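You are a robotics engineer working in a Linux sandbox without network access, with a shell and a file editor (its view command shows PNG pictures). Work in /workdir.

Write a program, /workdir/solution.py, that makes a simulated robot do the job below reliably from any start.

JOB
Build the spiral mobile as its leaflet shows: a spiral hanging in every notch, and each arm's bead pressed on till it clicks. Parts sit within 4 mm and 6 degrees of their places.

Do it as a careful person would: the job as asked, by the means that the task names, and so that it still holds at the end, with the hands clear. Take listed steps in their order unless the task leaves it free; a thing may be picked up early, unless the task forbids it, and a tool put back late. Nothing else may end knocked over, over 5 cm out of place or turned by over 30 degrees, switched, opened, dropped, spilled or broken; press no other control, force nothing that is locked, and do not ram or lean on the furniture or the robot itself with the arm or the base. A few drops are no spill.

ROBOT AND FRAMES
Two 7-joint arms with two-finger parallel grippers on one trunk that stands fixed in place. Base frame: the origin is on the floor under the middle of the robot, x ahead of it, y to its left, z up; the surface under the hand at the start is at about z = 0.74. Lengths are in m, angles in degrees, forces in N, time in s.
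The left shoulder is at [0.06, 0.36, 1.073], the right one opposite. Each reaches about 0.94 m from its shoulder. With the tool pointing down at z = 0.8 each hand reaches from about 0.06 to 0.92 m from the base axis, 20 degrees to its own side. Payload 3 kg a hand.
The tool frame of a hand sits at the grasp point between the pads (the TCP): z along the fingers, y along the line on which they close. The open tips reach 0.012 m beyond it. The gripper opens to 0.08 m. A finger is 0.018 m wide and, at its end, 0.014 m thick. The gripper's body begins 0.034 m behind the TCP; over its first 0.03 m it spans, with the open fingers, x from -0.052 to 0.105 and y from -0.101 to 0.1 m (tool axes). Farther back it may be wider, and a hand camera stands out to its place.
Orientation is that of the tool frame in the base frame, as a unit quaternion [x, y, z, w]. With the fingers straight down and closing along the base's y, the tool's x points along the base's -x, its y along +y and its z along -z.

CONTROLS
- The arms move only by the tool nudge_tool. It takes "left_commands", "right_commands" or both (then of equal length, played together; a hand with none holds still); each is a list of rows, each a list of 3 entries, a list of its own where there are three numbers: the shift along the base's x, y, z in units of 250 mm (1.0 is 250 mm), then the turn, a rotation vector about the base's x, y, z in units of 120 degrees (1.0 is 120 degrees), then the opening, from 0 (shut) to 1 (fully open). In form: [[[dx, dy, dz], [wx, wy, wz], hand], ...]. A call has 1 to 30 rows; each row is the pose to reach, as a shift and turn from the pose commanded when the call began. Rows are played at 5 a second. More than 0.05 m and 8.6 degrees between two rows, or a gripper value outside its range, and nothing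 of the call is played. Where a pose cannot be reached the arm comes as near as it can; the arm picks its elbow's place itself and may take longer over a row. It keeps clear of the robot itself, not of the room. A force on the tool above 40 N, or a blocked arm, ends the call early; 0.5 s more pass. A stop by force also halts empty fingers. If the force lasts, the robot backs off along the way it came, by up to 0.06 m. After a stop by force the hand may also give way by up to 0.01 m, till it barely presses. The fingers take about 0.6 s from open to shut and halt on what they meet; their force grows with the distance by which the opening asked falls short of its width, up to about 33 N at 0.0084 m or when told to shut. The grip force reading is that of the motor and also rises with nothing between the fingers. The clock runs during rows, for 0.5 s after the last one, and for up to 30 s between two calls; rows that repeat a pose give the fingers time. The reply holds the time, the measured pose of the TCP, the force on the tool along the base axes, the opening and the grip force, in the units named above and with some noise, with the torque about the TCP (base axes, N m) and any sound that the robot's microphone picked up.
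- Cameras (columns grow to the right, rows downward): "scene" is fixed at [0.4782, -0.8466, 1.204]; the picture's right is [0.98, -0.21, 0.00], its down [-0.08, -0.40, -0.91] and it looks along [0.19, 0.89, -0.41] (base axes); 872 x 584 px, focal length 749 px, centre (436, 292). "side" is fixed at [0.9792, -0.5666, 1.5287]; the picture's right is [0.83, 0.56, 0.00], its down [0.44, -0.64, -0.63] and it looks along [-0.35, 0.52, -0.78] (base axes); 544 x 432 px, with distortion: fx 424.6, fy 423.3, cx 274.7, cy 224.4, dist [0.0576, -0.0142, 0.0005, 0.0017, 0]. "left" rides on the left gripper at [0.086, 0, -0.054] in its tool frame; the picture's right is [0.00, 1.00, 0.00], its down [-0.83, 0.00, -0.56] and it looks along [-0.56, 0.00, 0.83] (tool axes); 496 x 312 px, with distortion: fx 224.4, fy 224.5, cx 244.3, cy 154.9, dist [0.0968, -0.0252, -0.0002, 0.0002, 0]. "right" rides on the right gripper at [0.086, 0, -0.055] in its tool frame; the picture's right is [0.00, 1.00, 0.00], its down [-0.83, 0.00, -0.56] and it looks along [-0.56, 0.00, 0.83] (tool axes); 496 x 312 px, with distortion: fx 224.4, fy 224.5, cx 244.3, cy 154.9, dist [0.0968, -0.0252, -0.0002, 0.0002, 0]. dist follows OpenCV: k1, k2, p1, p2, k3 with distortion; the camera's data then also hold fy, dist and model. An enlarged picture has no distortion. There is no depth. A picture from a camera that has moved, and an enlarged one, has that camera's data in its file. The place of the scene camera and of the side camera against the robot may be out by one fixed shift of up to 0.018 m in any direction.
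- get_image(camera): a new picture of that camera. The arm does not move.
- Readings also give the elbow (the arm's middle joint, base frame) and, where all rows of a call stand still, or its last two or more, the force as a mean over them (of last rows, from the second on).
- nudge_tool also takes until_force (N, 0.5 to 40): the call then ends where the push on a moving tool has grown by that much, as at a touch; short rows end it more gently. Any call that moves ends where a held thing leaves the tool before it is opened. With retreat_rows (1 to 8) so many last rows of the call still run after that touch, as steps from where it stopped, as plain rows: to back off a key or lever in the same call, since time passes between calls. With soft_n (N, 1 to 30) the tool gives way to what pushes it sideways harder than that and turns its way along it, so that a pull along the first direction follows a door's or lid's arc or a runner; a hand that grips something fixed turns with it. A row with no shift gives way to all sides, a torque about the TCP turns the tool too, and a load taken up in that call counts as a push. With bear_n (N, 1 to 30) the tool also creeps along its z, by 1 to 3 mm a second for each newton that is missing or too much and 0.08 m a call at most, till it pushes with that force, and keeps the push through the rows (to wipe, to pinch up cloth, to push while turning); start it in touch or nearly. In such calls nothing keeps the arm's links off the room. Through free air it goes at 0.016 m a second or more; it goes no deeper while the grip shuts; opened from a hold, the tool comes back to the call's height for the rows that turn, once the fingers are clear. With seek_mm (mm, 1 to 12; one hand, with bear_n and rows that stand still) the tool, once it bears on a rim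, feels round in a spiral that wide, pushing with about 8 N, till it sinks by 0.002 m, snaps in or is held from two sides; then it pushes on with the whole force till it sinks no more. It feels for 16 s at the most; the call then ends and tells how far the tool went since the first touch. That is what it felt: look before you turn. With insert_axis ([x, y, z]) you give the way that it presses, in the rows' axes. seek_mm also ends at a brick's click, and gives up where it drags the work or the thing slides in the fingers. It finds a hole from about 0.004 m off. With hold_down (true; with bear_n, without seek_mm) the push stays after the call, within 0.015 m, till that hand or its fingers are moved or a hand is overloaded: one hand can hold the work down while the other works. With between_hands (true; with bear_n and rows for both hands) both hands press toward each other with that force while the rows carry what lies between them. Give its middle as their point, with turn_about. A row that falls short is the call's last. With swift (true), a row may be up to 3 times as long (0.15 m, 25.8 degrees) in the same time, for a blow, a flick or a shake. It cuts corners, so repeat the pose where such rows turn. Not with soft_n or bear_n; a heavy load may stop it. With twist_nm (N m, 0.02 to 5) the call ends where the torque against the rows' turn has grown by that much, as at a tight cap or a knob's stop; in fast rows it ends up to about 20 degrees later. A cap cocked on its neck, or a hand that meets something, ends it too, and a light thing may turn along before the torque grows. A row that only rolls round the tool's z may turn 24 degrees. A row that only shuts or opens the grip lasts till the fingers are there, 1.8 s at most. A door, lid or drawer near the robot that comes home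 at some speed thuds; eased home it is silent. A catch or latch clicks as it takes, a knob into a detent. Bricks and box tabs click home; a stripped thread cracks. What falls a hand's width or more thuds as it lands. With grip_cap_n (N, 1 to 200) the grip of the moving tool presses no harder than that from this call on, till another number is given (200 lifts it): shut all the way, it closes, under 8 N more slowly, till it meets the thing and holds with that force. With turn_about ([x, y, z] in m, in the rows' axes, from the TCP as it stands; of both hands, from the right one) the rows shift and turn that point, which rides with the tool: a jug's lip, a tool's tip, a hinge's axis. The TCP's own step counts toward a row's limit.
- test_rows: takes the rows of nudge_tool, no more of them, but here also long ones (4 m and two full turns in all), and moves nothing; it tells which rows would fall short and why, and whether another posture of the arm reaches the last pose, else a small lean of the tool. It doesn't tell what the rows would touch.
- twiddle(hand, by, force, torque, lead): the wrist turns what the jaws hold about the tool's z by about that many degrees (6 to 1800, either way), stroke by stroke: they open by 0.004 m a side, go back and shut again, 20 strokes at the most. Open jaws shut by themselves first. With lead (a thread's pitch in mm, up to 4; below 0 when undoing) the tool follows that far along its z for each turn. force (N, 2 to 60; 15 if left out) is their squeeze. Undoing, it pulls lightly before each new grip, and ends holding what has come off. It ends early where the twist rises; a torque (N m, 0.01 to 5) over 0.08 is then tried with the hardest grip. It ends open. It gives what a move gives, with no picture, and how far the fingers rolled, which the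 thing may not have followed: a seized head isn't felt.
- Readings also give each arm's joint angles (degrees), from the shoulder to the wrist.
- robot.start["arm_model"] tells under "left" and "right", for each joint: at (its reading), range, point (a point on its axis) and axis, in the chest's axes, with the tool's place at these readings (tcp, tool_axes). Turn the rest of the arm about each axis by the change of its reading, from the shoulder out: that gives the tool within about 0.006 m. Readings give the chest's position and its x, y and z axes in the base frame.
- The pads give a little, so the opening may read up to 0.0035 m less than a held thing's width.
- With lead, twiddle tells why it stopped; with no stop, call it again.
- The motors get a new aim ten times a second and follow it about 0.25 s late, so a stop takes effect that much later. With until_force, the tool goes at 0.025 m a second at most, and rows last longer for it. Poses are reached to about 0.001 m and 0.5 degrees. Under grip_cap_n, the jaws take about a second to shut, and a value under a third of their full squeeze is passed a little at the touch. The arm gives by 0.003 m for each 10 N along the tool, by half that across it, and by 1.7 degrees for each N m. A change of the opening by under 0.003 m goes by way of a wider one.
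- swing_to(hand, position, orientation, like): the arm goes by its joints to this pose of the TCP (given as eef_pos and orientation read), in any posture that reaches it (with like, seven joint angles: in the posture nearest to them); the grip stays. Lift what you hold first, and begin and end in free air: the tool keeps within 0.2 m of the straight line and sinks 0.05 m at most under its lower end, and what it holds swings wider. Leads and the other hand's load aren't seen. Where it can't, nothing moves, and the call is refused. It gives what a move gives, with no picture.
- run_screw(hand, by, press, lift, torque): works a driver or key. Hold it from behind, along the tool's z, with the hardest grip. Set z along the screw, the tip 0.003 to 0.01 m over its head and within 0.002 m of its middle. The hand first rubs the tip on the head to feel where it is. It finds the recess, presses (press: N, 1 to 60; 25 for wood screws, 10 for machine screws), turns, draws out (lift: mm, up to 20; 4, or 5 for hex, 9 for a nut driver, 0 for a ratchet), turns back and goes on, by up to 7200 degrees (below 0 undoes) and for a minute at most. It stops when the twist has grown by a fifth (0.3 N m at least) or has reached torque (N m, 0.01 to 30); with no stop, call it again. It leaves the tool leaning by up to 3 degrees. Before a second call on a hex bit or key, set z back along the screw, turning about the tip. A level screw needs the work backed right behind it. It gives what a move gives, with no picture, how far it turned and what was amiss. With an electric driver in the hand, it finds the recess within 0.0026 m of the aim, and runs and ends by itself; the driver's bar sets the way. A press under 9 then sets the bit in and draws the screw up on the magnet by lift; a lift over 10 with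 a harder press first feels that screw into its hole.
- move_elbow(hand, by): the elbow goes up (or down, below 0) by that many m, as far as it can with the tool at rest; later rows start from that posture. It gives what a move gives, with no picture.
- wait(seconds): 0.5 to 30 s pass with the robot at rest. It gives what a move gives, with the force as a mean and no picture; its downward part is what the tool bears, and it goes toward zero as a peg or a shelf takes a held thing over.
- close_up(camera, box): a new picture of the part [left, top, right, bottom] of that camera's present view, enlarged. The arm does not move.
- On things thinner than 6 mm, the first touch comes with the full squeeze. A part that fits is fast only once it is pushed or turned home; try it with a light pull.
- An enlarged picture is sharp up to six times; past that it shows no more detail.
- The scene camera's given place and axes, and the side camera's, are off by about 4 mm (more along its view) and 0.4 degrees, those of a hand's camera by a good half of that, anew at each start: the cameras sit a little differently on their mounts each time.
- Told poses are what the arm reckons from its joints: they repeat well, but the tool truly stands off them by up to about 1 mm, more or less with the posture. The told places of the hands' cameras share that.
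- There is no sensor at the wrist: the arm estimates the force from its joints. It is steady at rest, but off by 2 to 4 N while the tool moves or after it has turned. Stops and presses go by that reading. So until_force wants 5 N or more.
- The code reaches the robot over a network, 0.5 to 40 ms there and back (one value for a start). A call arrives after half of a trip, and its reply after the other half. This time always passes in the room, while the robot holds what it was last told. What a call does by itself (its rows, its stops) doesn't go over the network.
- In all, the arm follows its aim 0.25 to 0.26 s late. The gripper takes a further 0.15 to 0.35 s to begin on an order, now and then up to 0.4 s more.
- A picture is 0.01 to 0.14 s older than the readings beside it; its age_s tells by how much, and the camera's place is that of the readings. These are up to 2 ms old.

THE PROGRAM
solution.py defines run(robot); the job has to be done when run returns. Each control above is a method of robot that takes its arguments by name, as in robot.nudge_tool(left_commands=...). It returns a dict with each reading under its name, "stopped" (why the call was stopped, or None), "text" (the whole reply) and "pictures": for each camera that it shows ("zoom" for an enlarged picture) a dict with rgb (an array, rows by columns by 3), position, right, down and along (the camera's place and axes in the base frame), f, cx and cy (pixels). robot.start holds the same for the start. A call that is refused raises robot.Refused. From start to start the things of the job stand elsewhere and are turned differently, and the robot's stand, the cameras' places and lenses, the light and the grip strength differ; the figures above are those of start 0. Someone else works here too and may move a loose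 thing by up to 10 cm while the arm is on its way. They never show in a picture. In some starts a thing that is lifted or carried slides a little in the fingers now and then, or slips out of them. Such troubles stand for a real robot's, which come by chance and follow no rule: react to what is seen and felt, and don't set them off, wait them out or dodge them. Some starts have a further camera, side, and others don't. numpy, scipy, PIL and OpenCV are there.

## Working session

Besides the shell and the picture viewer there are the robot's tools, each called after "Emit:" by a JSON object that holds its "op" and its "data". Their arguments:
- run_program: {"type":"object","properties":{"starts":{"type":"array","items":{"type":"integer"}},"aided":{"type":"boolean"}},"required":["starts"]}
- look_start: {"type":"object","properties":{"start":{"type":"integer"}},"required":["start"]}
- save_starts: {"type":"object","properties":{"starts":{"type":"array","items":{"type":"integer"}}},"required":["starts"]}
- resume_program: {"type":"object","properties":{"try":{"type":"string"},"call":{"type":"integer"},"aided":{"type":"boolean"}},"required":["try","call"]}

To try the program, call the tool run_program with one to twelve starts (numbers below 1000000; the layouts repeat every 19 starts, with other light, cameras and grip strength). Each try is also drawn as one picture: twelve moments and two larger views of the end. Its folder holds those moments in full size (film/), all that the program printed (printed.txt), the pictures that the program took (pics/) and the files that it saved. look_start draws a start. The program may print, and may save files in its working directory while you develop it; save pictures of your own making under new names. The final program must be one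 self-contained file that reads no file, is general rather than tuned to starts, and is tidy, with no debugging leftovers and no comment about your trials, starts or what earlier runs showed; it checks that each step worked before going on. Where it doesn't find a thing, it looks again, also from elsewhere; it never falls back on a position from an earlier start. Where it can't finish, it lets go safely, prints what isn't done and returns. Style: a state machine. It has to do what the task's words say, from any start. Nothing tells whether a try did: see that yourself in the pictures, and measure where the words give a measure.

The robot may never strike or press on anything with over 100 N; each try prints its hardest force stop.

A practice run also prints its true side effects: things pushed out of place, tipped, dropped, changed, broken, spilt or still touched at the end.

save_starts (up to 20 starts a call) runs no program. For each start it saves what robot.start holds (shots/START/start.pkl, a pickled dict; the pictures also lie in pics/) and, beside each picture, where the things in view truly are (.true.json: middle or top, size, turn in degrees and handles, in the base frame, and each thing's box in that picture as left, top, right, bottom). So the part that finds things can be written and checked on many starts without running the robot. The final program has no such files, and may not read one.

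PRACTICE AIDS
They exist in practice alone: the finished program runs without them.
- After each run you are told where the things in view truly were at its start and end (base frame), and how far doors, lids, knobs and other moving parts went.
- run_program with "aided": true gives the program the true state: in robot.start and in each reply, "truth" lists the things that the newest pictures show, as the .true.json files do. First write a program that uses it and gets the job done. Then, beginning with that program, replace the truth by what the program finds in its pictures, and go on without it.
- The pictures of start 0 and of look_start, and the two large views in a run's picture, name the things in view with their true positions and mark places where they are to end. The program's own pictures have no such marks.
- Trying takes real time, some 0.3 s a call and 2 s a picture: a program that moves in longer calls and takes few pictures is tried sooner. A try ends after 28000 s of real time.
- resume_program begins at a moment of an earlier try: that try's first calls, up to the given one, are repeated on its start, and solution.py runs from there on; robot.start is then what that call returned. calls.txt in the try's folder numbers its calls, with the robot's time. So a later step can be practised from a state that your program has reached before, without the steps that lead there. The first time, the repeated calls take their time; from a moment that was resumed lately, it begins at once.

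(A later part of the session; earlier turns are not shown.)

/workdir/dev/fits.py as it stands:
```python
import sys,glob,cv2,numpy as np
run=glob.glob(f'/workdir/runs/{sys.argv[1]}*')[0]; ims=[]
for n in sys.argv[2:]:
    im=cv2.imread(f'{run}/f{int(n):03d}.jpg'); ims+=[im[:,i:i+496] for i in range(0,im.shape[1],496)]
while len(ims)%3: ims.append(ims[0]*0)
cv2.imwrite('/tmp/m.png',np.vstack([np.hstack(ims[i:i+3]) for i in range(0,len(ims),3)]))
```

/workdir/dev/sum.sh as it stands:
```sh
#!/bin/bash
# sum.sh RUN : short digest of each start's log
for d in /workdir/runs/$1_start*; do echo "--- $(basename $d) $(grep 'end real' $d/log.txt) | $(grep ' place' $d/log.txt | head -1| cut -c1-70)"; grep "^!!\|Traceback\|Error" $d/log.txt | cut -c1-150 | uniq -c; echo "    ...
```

```bash
cd /workdir; dev/sum.sh 039 | grep -v '^ .*!!' | cut -c1-170; grep -n "fit .*\(close_in\|inspect\)<.*set_post\|fit .*close_in<take<fetch<set_post\|^!!\|EXAM" runs/039_start64/log.txt | cut -c1-200 | head -40
```

```text
--- 039_start60 end real 1191 calls 985 cpu 79 |    place [ 0.67 -0.05  0.77] foot [0.6325 0.0237 0.77  ] 4.74445466749
    rings: -0.2/0 0.1/0 0.6/0 0.1/1 0.2/1 0.1/-1 0.0/-1 1.0/-1 1.0/-1 -0.5/1 -0.5/-0 0.1/0  relays: 2 seeks: 0
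--- 039_start62 end real 1300 calls 1061 cpu 79 |    place [ 0.65 -0.02  0.77] foot [0.6871 0.0724 0.77  ] -1.0494785717
    rings: 0.3/0 0.6/-0 1.6/-0 -0.1/1 0.7/0 0.2/0 0.1/-0 0.6/0 0.3/-1 -0.4/0 -0.1/1 -0.1/0 -0.6/1  relays: 3 seeks: 0
--- 039_start63 end real 1360 calls 1099 cpu 105 |    place [0.64 0.07 0.77] foot [0.6022 0.1363 0.77  ] -4.0123516331719
    rings: 0.7/1 -0.6/1 0.4/1 -0.0/-0 0.1/-1 0.5/0 -0.5/-1 0.5/-3 0.1/-1 -0.5/-2 0.0/0 -0.6/-0 -0.4/-1  relays: 1 seeks: 0
--- 039_start64 end real 1665 calls 1238 cpu 179 |    place [ 0.61 -0.01  0.77] foot [0.7303 0.0366 0.77  ] -0.1451325785
    rings: -0.6/2 -0.4/1 0.0/0 -0.9/2 -0.2/-1 -0.1/-0 -0.2/-1 0.9/-1 0.8/-1 -1.0/-1 -0.7/-0 -0.9/-2 -1.1/-1 -0.2/1  relays: 2 seeks: 1
--- 039_start66 end real 1546 calls 1244 cpu 135 |    place [ 0.65 -0.07  0.77] foot [ 0.6724 -0.0001  0.77  ] 7.28810428
    rings: 0.1/1 0.5/-1 0.6/1 0.6/1 0.7/-1 0.6/-1 -0.1/-1 0.1/-0 0.1/-0 0.1/-1 0.7/-2 -0.8/0  relays: 5 seeks: 1
--- 039_start68 end real 1656 calls 1380 cpu 115 |    place [ 0.67 -0.01  0.77] foot [0.7017 0.0732 0.77  ] -1.5254147978
    rings: -0.5/0 -0.1/1 -0.3/-0 0.0/0 -0.8/-0 0.1/0 -0.9/-1 -1.2/-0 -1.3/-0 -1.5/-0 -0.5/0 -0.7/1  relays: 3 seeks: 0
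59:   fit 3 close_in<take<fetch<set_post sup=0.37 p=[ 0.6687 -0.0579  0.749 ] yaw=0.0 d=[ 0.  -0.1  0. ] r=[-0.1  0.   0. ] 
62:!! Trouble with the post in the foot: the post isn't where it was seen.
68:   EXAM 4 post views=3: [ 0.667 -0.059  0.748] yaw=91 askew=1
75:   fit 6 close_in<take<fetch<set_post sup=0.49 p=[ 0.6671 -0.0595  0.7484] yaw=91.3 d=[-0.   0.8  0.4] r=[ 0. -0.  0.] 
88:   fit 7 inspect<set_post sup=0.69 p=[0.7282 0.0462 0.8913] yaw=-90.4 d=[1.  0.4 6.1] r=[-0.1 -0.7  0.6] 
89:   fit 8 inspect<set_post sup=0.84 p=[0.7281 0.0458 0.8908] yaw=-91.5 d=[1.6 0.4 6.1] r=[ 0.8 -1.2  1.2] 
99:!! Trouble with the post in the foot: the post didn't sit right in the fingers.
108:   EXAM 9 post views=3: [ 0.595 -0.123  0.751] yaw=-101 askew=2
115:   fit 11 close_in<take<fetch<set_post sup=0.74 p=[ 0.596  -0.1216  0.7508] yaw=-101.5 d=[-0.  -1.2  0.6] r=[-0.1 -0.  -0. ] 
128:   fit 12 inspect<set_post sup=0.88 p=[0.7278 0.0458 0.8928] yaw=-89.9 d=[-0.9 -0.4  5.7] r=[-0.  -0.5 -0.6] 
134:!! Trouble with the post in the foot: the post doesn't go home.
137:   fit 13 inspect<set_post sup=0.90 p=[0.7288 0.041  0.8978] yaw=-90.0 d=[-2.4 -0.2  0. ] r=[ 0.  -0.3 -0.2] 
149:!! Trouble with the post in the foot: the post didn't sit right in the fingers.
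158:   EXAM 14 post views=3: [ 0.597 -0.117  0.749] yaw=96 askew=1
165:   fit 16 close_in<take<fetch<set_post sup=0.84 p=[ 0.597  -0.1164  0.7489] yaw=95.8 d=[ 0.   0.7 -0.1] r=[-0.  0.  0.] 
174:!! Trouble with the post in the foot: the fingers missed the post.
183:   EXAM 17 post views=3: [ 0.568 -0.043  0.75 ] yaw=46 askew=2
190:   fit 19 close_in<take<fetch<set_post sup=0.54 p=[ 0.5681 -0.0423  0.7498] yaw=46.2 d=[ 0. -1.  0.] r=[-0.5  0.   0. ] 
202:   fit 20 inspect<set_post sup=0.97 p=[0.7284 0.0402 0.8944] yaw=179.9 d=[0.1 0.1 0.6] r=[-0.   1.3  0.1] 
1336:!! The mobile is built.
```

```bash
cd /workdir && python3 dev/fits.py 039_start64 3 6 8 11 12 13 16 19 20 && sed -n 50,204p runs/039_start64/log.txt | grep -v "swing r\|glide" | cut -c1-150 | sed 's/ q=\[.*\] / /' | head -110
```

```text
[40] t=54 nudge l grip<lay_down<relay<free p=[0.4404, 0.0402, 0.7533] F=[0.2, -2.0, 2.1] o=0.0359  
[41] t=57 nudge l step<go<leaving<lay_down p=[0.4408, 0.0402, 0.8634] F=[2.4, 0.7, 0.8] o=0.0359  
== set_post [None] real=45
[42] t=62 swing l swing_to<swing<cross_to<travel p=[0.4602, 0.47, 1.0995] F=[2.7, -3.7, -0.8] o=0.0359  
   fit 2 view_socket<set_post sup=1.00 p=[0.7284 0.0407 0.77  ] yaw=-0.1 d=[-1.9  4.1  0. ] r=[0. 0. 0.] 
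== take ['right', 'post', True] real=49
   fit 3 close_in<take<fetch<set_post sup=0.37 p=[ 0.6687 -0.0579  0.749 ] yaw=0.0 d=[ 0.  -0.1  0. ] r=[-0.1  0.   0. ] 
   trouble in take the post isn't where it was seen
   trouble in set_post the post isn't where it was seen
!! Trouble with the post in the foot: the post isn't where it was seen.
== search ['post'] real=53
   EXAM 4 post views=3: [ 0.667 -0.059  0.748] yaw=91 askew=1
== set_post [None] real=67
   fit 5 view_socket<set_post sup=1.00 p=[0.7281 0.0414 0.77  ] yaw=-0.1 d=[-0.3  0.7  0. ] r=[ 0.  0. -0.] 
== take ['right', 'post', True] real=71
   fit 6 close_in<take<fetch<set_post sup=0.49 p=[ 0.6671 -0.0595  0.7484] yaw=91.3 d=[-0.   0.8  0.4] r=[ 0. -0.  0.] 
[63] t=98 nudge r grip<take<fetch<set_post p=[0.6667, -0.0588, 0.866] F=[0.6, -0.7, -1.9] o=0.0401  
[64] t=99 nudge r step<go<take<fetch p=[0.667, -0.0595, 0.8157] F=[1.0, -0.5, -2.3] o=0.0401  
[65] t=102 nudge r step<go<take<fetch p=[0.6666, -0.0598, 0.756] F=[-0.6, 0.2, 0.6] o=0.0401  
[66] t=104 nudge r grip<take<fetch<set_post p=[0.6669, -0.0597, 0.7557] F=[0.2, 0.0, 0.4] o=0.0175  
[67] t=105 nudge r step<go<leaving<take p=[0.6672, -0.06, 0.8058] F=[-0.2, -0.7, -2.2] o=0.0175  
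[68] t=107 nudge r step<travel<travel<set_post p=[0.6671, -0.0593, 0.9056] F=[-1.5, 0.2, -1.1] o=0.0175  
   fit 7 inspect<set_post sup=0.69 p=[0.7282 0.0462 0.8913] yaw=-90.4 d=[1.  0.4 6.1] r=[-0.1 -0.7  0.6] 
   fit 8 inspect<set_post sup=0.84 p=[0.7281 0.0458 0.8908] yaw=-91.5 d=[1.6 0.4 6.1] r=[ 0.8 -1.2  1.2] 
== put_back ['right'] real=87
[80] t=133 nudge r step<go<lay_down<put_back p=[0.595, -0.1195, 0.7602] F=[0.5, -0.4, -0.4] o=0.0175  
[81] t=134 nudge r grip<lay_down<put_back<inspect p=[0.5949, -0.1196, 0.7605] F=[0.5, -0.5, -0.3] o=0.0355  
[82] t=137 nudge r step<go<leaving<lay_down p=[0.5942, -0.1195, 0.8705] F=[0.9, -0.9, -2.4] o=0.0355  
   trouble in set_post the post didn't sit right in the fingers
!! Trouble with the post in the foot: the post didn't sit right in the fingers.
== search ['post'] real=104
[83] t=140 nudge r grip<examine<search<recover p=[0.5942, -0.1194, 0.8704] F=[0.9, -0.6, -1.9] o=0.08  
   EXAM 9 post views=3: [ 0.595 -0.123  0.751] yaw=-101 askew=2
== set_post [None] real=118
   fit 10 view_socket<set_post sup=1.00 p=[0.7285 0.0401 0.77  ] yaw=-0.3 d=[ 0.5 -1.3  0. ] r=[ 0.   0.  -0.1] 
== take ['right', 'post', True] real=121
   fit 11 close_in<take<fetch<set_post sup=0.74 p=[ 0.596  -0.1216  0.7508] yaw=-101.5 d=[-0.  -1.2  0.6] r=[-0.1 -0.  -0. ] 
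[100] t=170 nudge r grip<take<fetch<set_post p=[0.5953, -0.1234, 0.8658] F=[0.7, 0.1, -0.5] o=0.0401  
[101] t=171 nudge r step<go<take<fetch p=[0.596, -0.1208, 0.8167] F=[0.7, -0.1, 0.3] o=0.0401  
[102] t=174 nudge r step<go<take<fetch p=[0.5958, -0.1215, 0.7554] F=[0.6, -0.4, 0.3] o=0.0401  
[103] t=175 nudge r grip<take<fetch<set_post p=[0.5957, -0.1212, 0.7555] F=[1.0, -0.6, -0.7] o=0.0177  
[104] t=177 nudge r step<go<leaving<take p=[0.596, -0.1219, 0.8053] F=[0.7, -0.1, -1.9] o=0.0177  
[105] t=179 nudge r step<travel<travel<set_post p=[0.5958, -0.1221, 0.8851] F=[0.6, -0.5, -2.9] o=0.0177  
   fit 12 inspect<set_post sup=0.88 p=[0.7278 0.0458 0.8928] yaw=-89.9 d=[-0.9 -0.4  5.7] r=[-0.  -0.5 -0.6] 
[113] t=190 nudge r step<go<lower_home<set_post p=[0.7293, 0.03, 0.8756] F=[0.3, -2.3, 0.4] o=0.0175  
[114] t=192 nudge r step<lower_home<set_post p=[0.7301, 0.0302, 0.8596] F=[-0.6, -0.5, 1.0] o=0.0175 stopped in row 9
[115] t=210 nudge r seek<lower_home<set_post p=[0.7288, 0.0324, 0.8571] F=[-2.3, -3.5, 9.1] o=0.0177  ['the right too
[116] t=211 nudge r step<set_post p=[0.7278, 0.034, 0.9025] F=[0.5, -1.1, -1.5] o=0.0177  
   trouble in set_post the post doesn't go home
!! Trouble with the post in the foot: the post doesn't go home.
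== set_post [None] real=154
   fit 13 inspect<set_post sup=0.90 p=[0.7288 0.041  0.8978] yaw=-90.0 d=[-2.4 -0.2  0. ] r=[ 0.  -0.3 -0.2] 
== put_back ['right'] real=155
[125] t=228 nudge r step<go<lay_down<put_back p=[0.5994, -0.1209, 0.7602] F=[0.1, 0.8, 1.3] o=0.0177  
[126] t=229 nudge r grip<lay_down<put_back<inspect p=[0.5994, -0.1209, 0.7601] F=[0.0, 0.8, 1.7] o=0.0346  
[127] t=232 nudge r step<go<leaving<lay_down p=[0.5988, -0.1213, 0.87] F=[1.1, 1.7, 0.2] o=0.0346  
   trouble in set_post the post didn't sit right in the fingers
!! Trouble with the post in the foot: the post didn't sit right in the fingers.
== search ['post'] real=171
[128] t=234 nudge r grip<examine<search<recover p=[0.5988, -0.1212, 0.8699] F=[0.9, 2.0, 0.2] o=0.0798  
   EXAM 14 post views=3: [ 0.597 -0.117  0.749] yaw=96 askew=1
== set_post [None] real=184
   fit 15 view_socket<set_post sup=1.00 p=[0.7282 0.0406 0.77  ] yaw=-0.2 d=[-0.3  0.5  0. ] r=[0.  0.  0.1] 
== take ['right', 'post', True] real=188
   fit 16 close_in<take<fetch<set_post sup=0.84 p=[ 0.597  -0.1164  0.7489] yaw=95.8 d=[ 0.   0.7 -0.1] r=[-0.  0.  0.] 
[145] t=264 nudge r grip<take<fetch<set_post p=[0.5972, -0.1171, 0.8655] F=[0.9, 1.1, 0.9] o=0.0397  
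[146] t=265 nudge r step<go<take<fetch p=[0.5966, -0.1164, 0.8166] F=[0.8, 0.8, 1.8] o=0.0397  
[147] t=268 nudge r step<go<take<fetch p=[0.5973, -0.1162, 0.7554] F=[0.8, -0.8, 0.6] o=0.0397  
[148] t=270 nudge r grip<take<fetch<set_post p=[0.5973, -0.1161, 0.7554] F=[0.6, -0.7, 0.6] o=0.0  
[149] t=271 nudge r grip<leaving<take<fetch p=[0.5972, -0.1161, 0.7554] F=[0.7, -0.5, 0.6] o=0.0401  
[150] t=272 nudge r step<go<leaving<take p=[0.5962, -0.1169, 0.8059] F=[-1.1, -0.5, -0.7] o=0.0401  
   trouble in take the fingers missed the post
   trouble in set_post the fingers missed the post
!! Trouble with the post in the foot: the fingers missed the post.
== search ['post'] real=195
[151] t=274 nudge r grip<examine<search<recover p=[0.5963, -0.1168, 0.8059] F=[-1.2, -0.5, -0.4] o=0.08  
   EXAM 17 post views=3: [ 0.568 -0.043  0.75 ] yaw=46 askew=2
== set_post [None] real=208
   fit 18 view_socket<set_post sup=1.00 p=[0.728  0.0405 0.77  ] yaw=0.0 d=[-0.3 -0.1  0. ] r=[0.  0.  0.2] 
== take ['right', 'post', True] real=211
   fit 19 close_in<take<fetch<set_post sup=0.54 p=[ 0.5681 -0.0423  0.7498] yaw=46.2 d=[ 0. -1.  0.] r=[-0.5  0.   0. ] 
[168] t=305 nudge r grip<take<fetch<set_post p=[0.5679, -0.0434, 0.8661] F=[0.0, -0.4, -0.8] o=0.0401  
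[169] t=306 nudge r step<go<take<fetch p=[0.5682, -0.0422, 0.8157] F=[-1.6, -0.5, 0.3] o=0.0401  
[170] t=309 nudge r step<go<take<fetch p=[0.5688, -0.0424, 0.7553] F=[0.2, 1.1, 0.6] o=0.0401  
[171] t=310 nudge r grip<take<fetch<set_post p=[0.5687, -0.0423, 0.7551] F=[0.3, 1.2, 0.5] o=0.0177  
[172] t=312 nudge r step<go<leaving<take p=[0.5678, -0.0426, 0.8061] F=[-0.1, 1.0, -1.6] o=0.0177  
[173] t=314 nudge r step<travel<travel<set_post p=[0.5683, -0.0424, 0.8855] F=[1.0, -0.3, -1.8] o=0.0177  
   fit 20 inspect<set_post sup=0.97 p=[0.7284 0.0402 0.8944] yaw=179.9 d=[0.1 0.1 0.6] r=[-0.   1.3  0.1] 
[180] t=326 nudge r step<go<lower_home<set_post p=[0.7215, 0.041, 0.8736] F=[0.4, -2.2, 2.7] o=0.0177  
[181] t=329 nudge r step<lower_home<set_post p=[0.7222, 0.0408, 0.833] F=[0.0, 0.3, 1.5] o=0.0177 stopped in row 15 (
```

View /tmp/m.png

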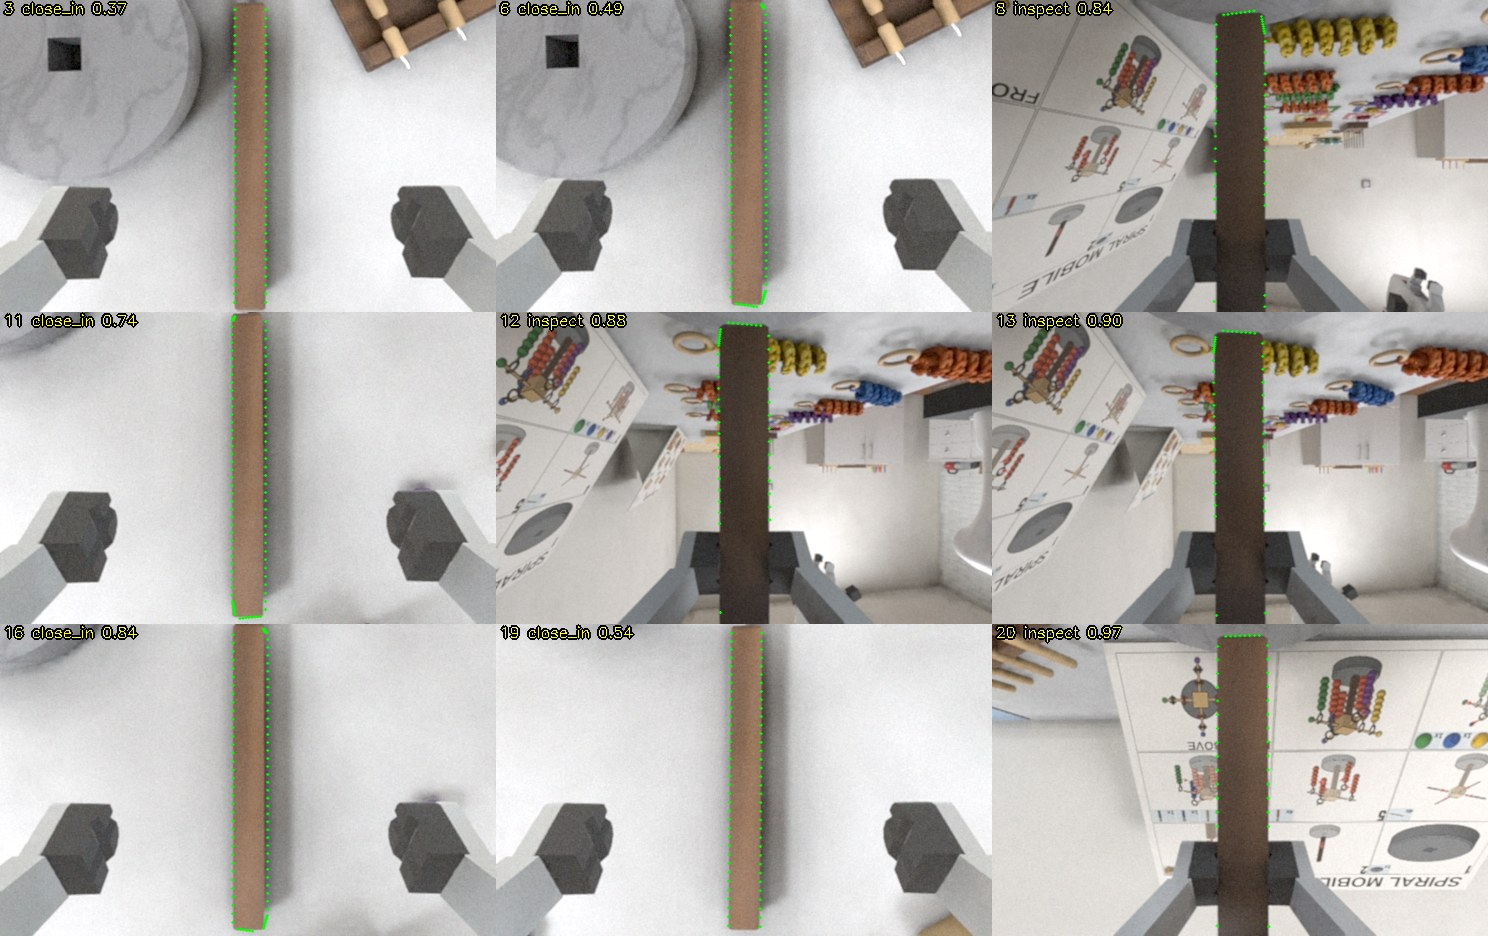

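```bash
cd /workdir && cat src/b_fit.py src/c_shapes.py src/d_lost.py
```

```text
# ---------------------------------------------------------------- pictures and outline fitting

# A tint is one or two weightings of red, green and blue that rise from outside a part to inside it.
DARK = -np.ones(3) / 3
WARM = np.array([1.0, 0.0, -1.0])
DARK_WOOD = DARK + 0.5 * WARM
LIGHT_WOOD = np.r_[WARM, -0.3, 0.8, 0.0]


def camera_of(picture):
    return Pose(picture["position"], np.array([picture[k] for k in ("right", "down", "along")]).T)


class View:
    """An undistorted picture with the pose of its camera (x right, y down, z ahead)."""

    def __init__(self, picture, pose, white=np.ones(3), tool=None, opening=None):
        self.pose = pose
        self.f, self.centre = picture["f"], np.array([picture["cx"], picture["cy"]])
        self.rgb = (picture["rgb"] / white).astype(np.float32)
        self.smooth = cv2.GaussianBlur(self.rgb, (0, 0), 1.0)
        self.size = np.array(self.rgb.shape[1::-1])
        self.tool, self.covered = tool, np.zeros(self.rgb.shape[:2], np.uint8)
        self.screens = np.zeros((0, 4))
        if opening is not None:
            for side in (1, -1):
                for finger in FINGER_BLOCKS:
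                    pixels = np.clip(self.project(tool((finger + Y * opening / 2) * [1, side, 1])), -9000, 9000)
                    cv2.fillConvexPoly(self.covered, cv2.convexHull(pixels.astype(np.int32)), 1)

    def project(self, points):
        q = (points - self.pose.p) @ self.pose.R
        return self.centre + self.f * q[..., :2] / np.maximum(q[..., 2:], 1e-3)

    def on_level(self, pixels, height):
        """Where the rays of these pixels meet the level plane at that height."""
        q = (np.asarray(pixels, float) - self.centre) / self.f
        ray = np.concatenate([q, np.ones_like(q[..., :1])], -1) @ self.pose.R.T
        return self.pose.p + ray * (height - self.pose.p[2]) / np.minimum(ray[..., 2:], -1e-3)

    def sample(self, pixels, image=None):
        pixels = pixels.astype(np.float32)
        return cv2.remap(self.smooth if image is None else image, pixels[..., 0], pixels[..., 1],
                         cv2.INTER_LINEAR, borderMode=cv2.BORDER_REPLICATE)

    def shows(self, points, margin=4):
        """Which points lie in the picture and not behind the camera's own fingers."""
        pixels = self.project(points)
        inside = np.all((pixels > margin) & (pixels < self.size - 1 - margin), -1)
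        at = np.clip(pixels, 0, self.size - 1).astype(int)
        return inside & (self.covered[at[..., 1], at[..., 0]] == 0)


def screened(points, eye, screens):
    """Which points have one of these balls (rows of place and radius) between them and the eye."""
    rays, centres = np.atleast_2d(points) - eye, screens[:, :3] - eye
    along = unit(rays) @ centres.T
    aside = np.sum(centres ** 2, 1) - along ** 2
    return np.any((along > 0) & (along < np.linalg.norm(rays, axis=1)[:, None]) & (aside < screens[:, 3] ** 2), 1)


def corners(xs, ys, zs):
    return np.array([[x, y, z] for x in xs for y in ys for z in zs], float)


FINGER_BLOCKS = (corners((-0.0095, 0.0095), (0.0, 0.0145), (-0.010, 0.0125)),
                 np.vstack([corners((-0.010, 0.010), (0.007, 0.0155), (-0.008,)),
                            corners((-0.013, 0.013), (0.007, 0.028), (-0.036,))]))


def edge(points, along, inward, tint, seen=True):
    """Outline points as rows: place, direction, way to the inside, what marks the inside, whether seen."""
    rows = np.empty((len(points), 16))
    rows[:, :3], rows[:, 3:6], rows[:, 6:9], rows[:, 9:15], rows[:, 15] = points, along, inward, np.resize(tint, 6), seen
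    return rows


def spaced(a, b, count):
    return np.asarray(a, float) + np.outer((np.arange(count) + 0.5) / count, np.subtract(b, a))


def line_edge(a, b, inward, tint, count, seen=True):
    return edge(spaced(a, b, count), unit(np.subtract(b, a)), inward, tint, seen)


def circle(centre, u, v, radius, angles):
    """Points of a circle in the plane of u and v, with their tangents and outward directions."""
    c, s = np.cos(np.radians(angles))[:, None], np.sin(np.radians(angles))[:, None]
    return centre + radius * (c * u + s * v), c * v - s * u, c * u + s * v


def tube_edge(points, along, radius, eye, tint):
    side = unit(np.cross(along, points - eye))
    return np.vstack([edge(points + s * radius * side, along, -s * side, tint) for s in (1, -1)])


def box_edge(half, eye, tint, rounded, pitch=0.004, trim=0.003):
    """The silhouette of a box about the origin, whose edges along x, y and z are rounded by these radii."""
    rows = []
    for k in range(3):
        i, j = (k + 1) % 3, (k + 2) % 3
        for a in (1, -1):
            for b in (1, -1):
                mid, end = np.zeros(3), np.eye(3)[k] * (half[k] - trim)
                mid[i], mid[j] = a * (half[i] - rounded[k]), b * (half[j] - rounded[k])
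                out = unit(np.cross(end, eye - mid))
                out *= np.sign(out @ mid)
                seen = (a * eye[i] > half[i]) != (b * eye[j] > half[j])
                mid += out * rounded[k]
                rows.append(line_edge(mid - end, mid + end, -out, tint, max(8, int(2 * half[k] / np.resize(pitch, 3)[k])), seen))
    return np.vstack(rows)


def placed(outline, pose, pivot):
    """Turns the outline of a part in its own frame into one that rides on a six-number step of the pivot."""
    riding = pivot.inverse() * pose

    def moved(x, view):
        at = pivot.stepped(x) * riding
        rows = outline(at.inverse()(view.pose.p))
        rows[:, :3], rows[:, 3:6], rows[:, 6:9] = at(rows[:, :3]), rows[:, 3:6] @ at.R.T, rows[:, 6:9] @ at.R.T
        return rows
    return moved


def probe(outline, x, sigma, view, hidden):
    """Pixels and inward normals of the seen outline, and how each unknown moves it along them."""
    rows = outline(x, view)
    keep = (rows[:, 15] > 0) & view.shows(rows[:, :3])
    keep &= ~screened(rows[:, :3], view.pose.p, view.screens if hidden is None else np.vstack([view.screens, hidden]))
    rows = rows[keep]
    pixels = view.project(rows[:, :3])
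    along = unit(view.project(rows[:, :3] + 1e-4 * rows[:, 3:6]) - pixels)
    normal = along[:, ::-1] * [1, -1]
    normal *= np.sign(np.sum(normal * (view.project(rows[:, :3] + 1e-4 * rows[:, 6:9]) - pixels), 1))[:, None]
    slope = np.zeros((len(rows), len(x)))
    for k in np.flatnonzero(sigma):
        nudged = view.project(outline(x + np.eye(len(x))[k] * sigma[k] * 0.01, view)[keep, :3])
        slope[:, k] = np.sum((nudged - pixels) * normal, 1) * 100
    return pixels, normal, rows[:, 9:15].reshape(-1, 2, 3), slope


def edge_profiles(view, pixels, normal, tint, width):
    """How strongly the inside's tint sets in at each step along the normals."""
    steps = np.arange(-width - 1, width + 2)[None, :, None]
    along = normal[:, None, ::-1] * [1, -1]
    colour = sum(view.sample(pixels[:, None] + steps * normal[:, None] + k * along) for k in (-1.5, 0, 1.5)) / 3
    rise = (colour[:, 2:] - colour[:, :-2]) @ tint.transpose(0, 2, 1)
    return rise.max(2) / (colour.mean((1, 2))[:, None] + 10)


def coarse_step(strength, slope, offset, reach, random):
    """The step of the unknowns that lays most outline points on edges, by annealed sampling."""
    score = np.maximum(strength, 0)
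    score = score / (score + 0.06)
    width, rows = score.shape[1] // 2, np.arange(len(score))
    typical = np.median(np.linalg.norm(slope, axis=1))
    elite, spread = np.zeros((1, slope.shape[1])), 1.3 * reach
    while True:
        blur = max(1.0, 0.22 * spread * typical)
        soft = ndimage.gaussian_filter1d(ndimage.maximum_filter1d(score, 2 * int(blur) + 1, axis=1), blur, axis=1)
        tries = elite[random.integers(len(elite), size=1500)] + spread * random.standard_normal((1500, slope.shape[1]))
        tries = np.vstack([tries, elite])
        at = np.clip(np.rint(tries @ slope.T).astype(int) + width, 0, 2 * width)
        merit = soft[rows, at].mean(1) - 0.004 * np.sum((tries + offset) ** 2, 1)
        elite = tries[np.argsort(-merit)[:25]]
        if spread * typical < 1.0:
            return elite[0]
        spread *= 0.55


def fit(outline, sigma, views, hidden=None, search=(1.0, 0.25)):
    """Lays an outline on the edges in the views. Gives the unknowns and the share of points that found an edge."""
    sigma = np.asarray(sigma, float)
    z, support, random = np.zeros(len(sigma)), 0.0, np.random.default_rng(0)
    for reach in (*search, 0, 0, 0):
        probes = [(v, probe(outline, z * sigma, sigma, v, hidden)) for v in views]
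        probes = [(v, p) for v, p in probes if len(p[0])]
        if sum(len(p[0]) for _, p in probes) < 12:
            return z * sigma, 0.0
        slope = np.vstack([p[3] for _, p in probes])
        width = int(np.clip(3 * reach * np.linalg.norm(slope, axis=1).max(), 4, 120))
        strength = np.vstack([edge_profiles(v, *p[:3], width) for v, p in probes])
        if reach:
            z += coarse_step(strength, slope, z, reach, random) * (sigma > 0)
            continue
        rows = np.arange(len(slope))
        peak = np.argmax((strength * np.exp(-np.arange(-width, width + 1) ** 2 / 32))[:, 1:-1], 1) + 1
        before, top, after = (strength[rows, peak + k] for k in (-1, 0, 1))
        gap = peak - width + np.clip(0.5 * (before - after) / np.minimum(before - 2 * top + after, -1e-6), -1, 1)
        trust = np.clip(top / 0.05, 0, 1) ** 2 * (top >= np.maximum(before, after))
        step = np.zeros(len(z))
        for _ in range(6):
            weight = trust / (1 + (gap - slope @ step) ** 2) ** 2 / 4
            step = np.linalg.solve(slope.T * weight @ slope + np.eye(len(z)), slope.T @ (weight * gap) - z)
        z += step
        support = float(np.mean((trust > 0.3) & (np.abs(gap - slope @ step) < 1.5)))
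    return z * sigma, support


def fit_pose(outline, guess, shift, angle, views, hidden=None, pivot=None):
    """The pose of a part, from a guess that is good to these shifts (m) and angles in its own or the pivot's axes."""
    pivot = pivot or guess
    sigma = np.r_[np.broadcast_to(shift, 3), np.broadcast_to(angle, 3)]
    x, support = fit(placed(outline, guess, pivot), sigma, views, hidden)
    return pivot.stepped(x) * pivot.inverse() * guess, support


# ---------------------------------------------------------------- outlines of the parts
# Each takes the camera's place in the part's own frame. The frames:
#   foot: at the socket's mouth, z up            post: in the middle, z along it
#   hub: in the middle, z up                     arm: at the pin's tip, x to the blunt end
#   spiral: in the ring, x away from the coil    bead: in the middle, z away from its hole
#   leaflet: middle of its lower edge, x into the card's back, y along that edge

TINTS = {"orange": (0.9, -0.25, -0.65), "yellow": (0.55, 0.45, -1.0), "green": (-0.5, 1.0, -0.5),
         "blue": (-0.9, -0.1, 1.0), "purple": (0.3, -1.0, 0.7)}
CARD_HALF, CARD_HIGH, CARD_UP = 0.21, 0.315, np.array([0.5, 0.0, 0.866])
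PAD_LINES = np.array([[[8.83, 9.79, -4.3], [8.73, 9.84, 7.2], [0, -1, 0]],
                      [[8.30, 8.40, -5.3], [-7.50, 8.37, -5.38], [0, -1, 0]],
                      [[-8.58, 1.50, -5.05], [-8.65, 7.50, -5.18], [1, 0, 0]],
                      [[7.44, 1.50, 11.27], [7.58, 8.00, 11.36], [-1, 0, -1]],
                      [[-8.97, 0.36, -4.3], [-8.97, 0.29, 0.7], [0, 1, 0]]]) / 1000


def pad_outline(x, view):
    """The edges of the dark finger pads, as a camera sees them that sits off its told place by x."""
    at = view.pose * Pose().stepped(x).inverse() * view.pose.inverse() * view.tool
    rows = []
    for mirror in ([1, 1, 1], [1, -1, 1]):
        for a, b, inward in PAD_LINES:
            rows.append(line_edge(at((a + Y * 0.04) * mirror), at((b + Y * 0.04) * mirror),
                                  at.R @ unit(inward * mirror), DARK, 14))
    return np.vstack(rows)


def socket_outline(eye):
    half = SOCKET / 2
    sides = [(heading(a), heading(a + 90)) for a in (0, 90, 180, 270)]
    return np.vstack([line_edge(half * (d - 0.8 * t), half * (d + 0.8 * t), -d, DARK, 12) for d, t in sides])


def post_outline(eye, pitch=0.005):
    return box_edge(POST / 2, eye, DARK_WOOD, (0.0025, 0.0025, 0.0005), pitch, 0.002)


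def standing_post_outline(eye):
    rows = post_outline(eye, (0.001, 0.001, 0.008))
    rows[rows[:, 2] < SOCKET_DEPTH + 0.002 - POST[2] / 2, 15] = False
    return rows


def hub_outline(eye, bores=range(4)):
    """The hub's silhouette and the mouths of its socket and of these empty bores."""
    socket = socket_outline(eye)
    socket[:, 2], socket[:, 15] = -HUB[2] / 2, unit(eye + Z * HUB[2] / 2)[2] < -0.25
    rows = [box_edge(HUB / 2, eye, LIGHT_WOOD, (0.001, 0.001, 0.003)), socket]
    for face in (heading(90 * k) for k in bores):
        points, along, out = circle(face * HUB[0] / 2 + Z * BORE_UP, np.cross(Z, face), Z, BORE_R, np.arange(0, 360, 10))
        rows.append(edge(points, along, -out, DARK - 0.5 * WARM, unit(eye - face * HUB[0] / 2) @ face > 0.4))
    return np.vstack(rows)


def arm_outline(eye, upto=ARM_LEN):
    """The sides of an arm's wood, the borders of its dark notches and its end at the pin."""
    up = unit(eye * [0, 1, 1])
    side = np.cross(X, up)
    borders = [n + s * NOTCH_W / 2 for n in NOTCH.values() for s in (-1, 1)]
    rows = []
    for a, b, count in zip([PIN_LEN - 0.001] + borders[1::2], borders[::2] + [upto], (8, 12, 12)):
        rows.append(tube_edge(spaced(X * (a + 0.002), X * (b - 0.002), count), X, ARM_R, eye, LIGHT_WOOD))
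    for x, into in zip(borders, (X, -X, X, -X)):
        points, along, _ = circle(X * x, up, side, NOTCH_R, np.linspace(-45, 45, 9))
        shoulder = circle(X * x - into * 0.002, up, side, ARM_R, np.linspace(-35, 35, 9))[0]
        grazing = into @ unit(X * x - eye) > 0.89
        rows.append(edge(shoulder if grazing else points, along, into, DARK))
    for first in (35, -65):
        points, along, _ = circle(X * PIN_LEN, up * np.sign(eye[0] - PIN_LEN), side, ARM_R, first + np.linspace(0, 30, 4))
        rows.append(edge(points, along, X, LIGHT_WOOD))
    return np.vstack(rows)


def ring_outline(eye):
    points, along, _ = circle(np.zeros(3), X, Y, RING_R, np.arange(-150, 151, 7.5))
    return tube_edge(points, along, RING_TUBE, eye, LIGHT_WOOD)


def bead_outline(eye, colour, radius=BEAD_R):
    far = norm(eye)
    u = unit(np.cross(eye, [0.3, 0.5, 0.1]))
    points, along, out = circle(eye * (radius / far) ** 2, u, unit(np.cross(eye, u)),
                                radius * np.sqrt(1 - (radius / far) ** 2), np.arange(0, 360, 5))
    tint = np.r_[np.array(TINTS[colour]) + DARK, 1.5 * DARK]
    return edge(points, along, -out, tint, points[:, 2] > -BEAD_LIES + 0.001)


def fit_bead(bead, shift, views, pivot=None):
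    """The like of fit_pose for a bead, whose shaded rim makes it seem larger or smaller from camera to camera."""
    pivot = pivot or bead.pose

    def outline(x, view):
        return placed(lambda eye: bead_outline(eye, bead.colour, BEAD_R + x[6]), bead.pose, pivot)(x[:6], view)
    x, support = fit(outline, [*shift, 0, 0, 0, 0.0003], views)
    return bead.pose.shifted(pivot.R @ x[:3]), support


def leaflet_outline(eye):
    """The lines of the leaflet's printed grid."""
    rows = [line_edge(Y * y + CARD_UP * 0.012, Y * y + CARD_UP * 0.19, Y, DARK, 20) for y in (-0.201, -0.067, 0.067, 0.201)]
    rows += [line_edge(CARD_UP * up - Y * 0.2, CARD_UP * up + Y * 0.2, CARD_UP, DARK, 30) for up in (0.011, 0.098, 0.186)]
    return np.vstack(rows)


# ---------------------------------------------------------------- finding a part however it has fallen

# Each kind as a rod of one colour: half its length, its radius, and the height of its axis when it lies.
RODS = {"post": (0.089, 0.009, 0.009), "hub": (0.029, 0.029, 0.022), "arm": (0.056, 0.004, 0.004),
        "spiral": (0.05, 0.0135, 0.014), "bead": (0.009, 0.009, 0.007)}
SURE = 2.0


def blank(image, view, body):
    """Clears those parts of an image that these balls cover."""
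    depths = (body[:, :3] - view.pose.p) @ view.pose.R[:, 2]
    for pixel, depth, radius in zip(view.project(body[:, :3]), depths, body[:, 3]):
        if depth > 0.03:
            cv2.circle(image, tuple(np.rint(pixel).astype(int).tolist()), int(view.f * radius / depth) + 1, 0, -1)


def evidence(view, part):
    """An image that is 1 where the part's colour shows, below 0 where another does, and 0 where nothing can be seen."""
    classes = Classes(view)
    mask = classes.colour[part.colour] if part.colour else classes.dark if part.kind == "post" else classes.light
    if part.kind == "spiral":
        size = int(view.f * 0.013 / (view.pose.p[2] - TABLE)) | 1
        mask = cv2.morphologyEx(mask.astype(np.uint8), cv2.MORPH_CLOSE, cv2.getStructuringElement(cv2.MORPH_ELLIPSE, (size, size)))
    image = (np.where(mask, 1, np.where(classes.grey, -1, -0.4)) * ~classes.rim).astype(np.float32)
    blank(image, view, view.screens)
    return image


def rod_scores(middles, ways, kind, sights):
    """How well rods at these places fill the patches of colour in the views, with none of it around them."""
    half, radius, height = RODS[kind]
    lengthwise, across = np.linspace(-1, 1, 4 + int(half / 0.008)) * (half - radius / 2), np.array([-0.7, 0, 0.7]) * radius
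    groups = [(1.0, lengthwise, across), (-0.4, lengthwise, np.outer((-1, 1), radius + np.array([0.001, 0.004])).ravel()),
              (-0.3, np.outer((-1, 1), half + np.array([0.002, 0.006])).ravel(), across)]
    scores = -1.5 * (middles[:, 2] - TABLE - height)
    for view, image in sights:
        sides = unit(np.cross(ways, middles - view.pose.p))
        for weight, along, aside in groups:
            points = middles[:, None] + corners(along, aside, (0,))[:, :2] @ np.stack([ways, sides], 1)
            values = view.sample(view.project(points), image)
            scores += weight * (values if weight > 0 else np.maximum(values, 0)).mean(1) / len(sights)
    return scores


def best_rod(kind, sights, possible, random):
    """The score, middle and direction of the rod that fits best, by annealed sampling."""
    half, radius, height = RODS[kind]
    steep, middles = half > 2 * radius, np.zeros((0, 3))
    for view, image in sights:
        pixels = np.argwhere(image > 0.5)[:, ::-1]
        if len(pixels) > 10:
            seeds = view.on_level(random.choice(pixels, 20000), TABLE + height + random.exponential(0.015, (20000, 1)))
            middles = np.vstack([middles, seeds[possible(seeds)][:4000]])
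    if not len(middles):
        return -1.0, None, None
    ways = unit(random.standard_normal(middles.shape) * [1, 1, 0.25 * steep])
    for spread in (0.008, 0.006, 0.004, 0.003, 0.002, 0.0014, 0.001, 0.0007, 0.0005, 0):
        scores = rod_scores(middles, ways, kind, sights)
        elite = np.argsort(-scores)[:60 if spread > 0.003 else 15]
        if not spread:
            return scores[elite[0]], middles[elite[0]], ways[elite[0]]
        picks = np.r_[elite, random.choice(elite, 1500)]
        noise = random.normal(0, spread, (2, len(picks), 3)) * (np.arange(len(picks)) >= len(elite))[:, None]
        middles, ways = middles[picks] + noise[0], unit(ways[picks] * half + noise[1] * [1, 1, steep])
        middles[:, 2] = np.maximum(middles[:, 2], TABLE + height - 0.002 + np.abs(ways[:, 2]) * (half - radius))


def find_rods(views, part, possible):
    """Scores, middles and directions of all that looks like the part at possible places, the likeliest first."""
    images, random = [evidence(view, part) for view in views], np.random.default_rng(0)
    half, radius, _ = RODS[part.kind]
    for _ in range(7):
        sights = [(view, cv2.GaussianBlur(image, (0, 0), 1.2)) for view, image in zip(views, images)]
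        score, middle, way = best_rod(part.kind, sights, possible, random)
        if score < 0.25:
            return
        yield score, middle, way
        for view, image in zip(views, images):
            blank(image, view, balls(middle + np.outer(np.linspace(-1, 1, 30) * (half - radius), way), 1.2 * radius))


def postures(kind, middle, way):
    """The poses that a part can have along a rod, with how far (m, degrees) each may be off."""
    for ahead in (way, -way):
        side = unit(np.cross(Z, ahead))
        rod = Pose(middle, np.c_[ahead, side, np.cross(ahead, side)])
        if kind == "spiral":
            yield from ((rod * Pose(X * 0.078, turn(X * roll)), 0.0055, (20, 4, 0)) for roll in (0, 45, 90, -45))
        elif kind == "arm":
            yield rod * Pose(-X * 0.065), (0.004, 0.002, 0.002), (0, 2, 1.5)
    if kind == "post":
        yield from ((rod * Pose(R=turn(X * roll) @ turn(-Y * 90)), (0.003, 0.003, 0.005), (2, 2, 12)) for roll in (0, 30, -30))
    elif kind == "hub":
        for tip, yaws in ((0, 90), (90, 360), (180, 90)):
            yield from ((flat(middle, yaw) * Pose(R=turn(Y * tip)), 0.006, 8) for yaw in range(0, yaws, 30))
    elif kind == "bead":
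        yield Pose(middle), (0.002, 0.002, 0.003), 0


def dent_scores(bead, view, holes):
    """How much better than a full circle the bead's outline is explained by a cap cut off at each of these holes."""
    eye = unit(view.pose.p - bead.pose.p)
    across = unit(np.cross(eye, X + 0.3 * Y))
    ways = circle(np.zeros(3), across, np.cross(eye, across), 1.0, np.arange(0, 360, 10))[0]
    spokes = bead.pose.p + ways[:, None] * np.arange(0.006, 0.0125, 0.0001)[:, None]
    reach = (view.sample(view.project(spokes), evidence(view, bead)) > 0.5).sum(1) * 0.0001
    cut = BEAD_R * np.cos(np.maximum(np.arccos(BEAD_LIES / BEAD_R) - np.arccos(np.clip(holes @ ways.T, -1, 1)), 0))
    any_circle = np.c_[np.ones(len(ways)), ways]
    dents = np.eye(len(ways)) - any_circle @ np.linalg.pinv(any_circle, 1e-6)
    return (np.abs(reach @ dents).sum() - np.abs((reach - cut) @ dents).sum(1)) * 200


def hole_of(bead, views):
    """Which way a bead's hole faces: it shows as a dark dot or a dent, and the bead lies lower when it is below."""
    holes = np.array([turn(Z * azimuth) @ turn(-Y * tilt) @ -Z for tilt in range(45, 181, 5) for azimuth in range(0, 360, 6)])
    flats = unit(np.cross(holes, [0.3, 0.5, 0.1]))
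    rims = np.array([circle(hole * BEAD_LIES, u, np.cross(hole, u), 0.004, np.arange(0, 360, 45))[0] for hole, u in zip(holes, flats)])
    scores = np.full(len(holes), np.clip(1000 * (bead.pose.p[2] - TABLE - (BEAD_R + BEAD_LIES) / 2), -1.5, 1))
    for view in views:
        if view.shows(bead.pose.p) and not screened(bead.pose.p, view.pose.p, view.screens)[0]:
            dot = view.sample(view.project(bead.pose.p + holes[:, None] * BEAD_LIES)).max(2)[:, 0]
            rim = np.percentile(view.sample(view.project(bead.pose.p + rims)).max(2), 25, axis=1)
            facing = holes @ unit(view.pose.p - bead.pose.p) > 0.25
            scores += facing * 2 * (0.85 - dot / (rim + 1)) + dent_scores(bead, view, holes)
    return holes[np.argmax(scores)] if scores.max() > 0.1 else -Z


def find_fallen(views, part, possible):
    """The parts like this one that lie in these views from several sides, in whatever posture."""
    for score, middle, way in find_rods(views, part, possible):
        fits = [part.at(guess).fitted(shift, angle, views) for guess, shift, angle in postures(part.kind, middle, way)]
        pose, support = max(fits, key=lambda found: found[1])
        in_view = any(view.shows(extent(part.at(pose))).mean() >= 0.7 for view in views)
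        if support < 0.35 or support + score < (1.35 if part.kind == "bead" else 1.1) or not in_view:
            continue
        if part.kind == "spiral":
            ahead = unit(pose.p - middle)
            side = unit(np.cross(pose.R[:, 2] * np.sign(pose.R[2, 2]), ahead))
            pose = Pose(pose.p, np.c_[ahead, side, np.cross(ahead, side)])
        elif part.kind == "bead":
            hole = hole_of(part.at(pose), views)
            pose = flat(pose.p, azimuth_of(hole)) * Pose(R=turn(-Y * np.degrees(np.arccos(np.clip(-hole[2], -1, 1)))))
        yield Thing(part.kind, pose, part.colour, SURE)
```

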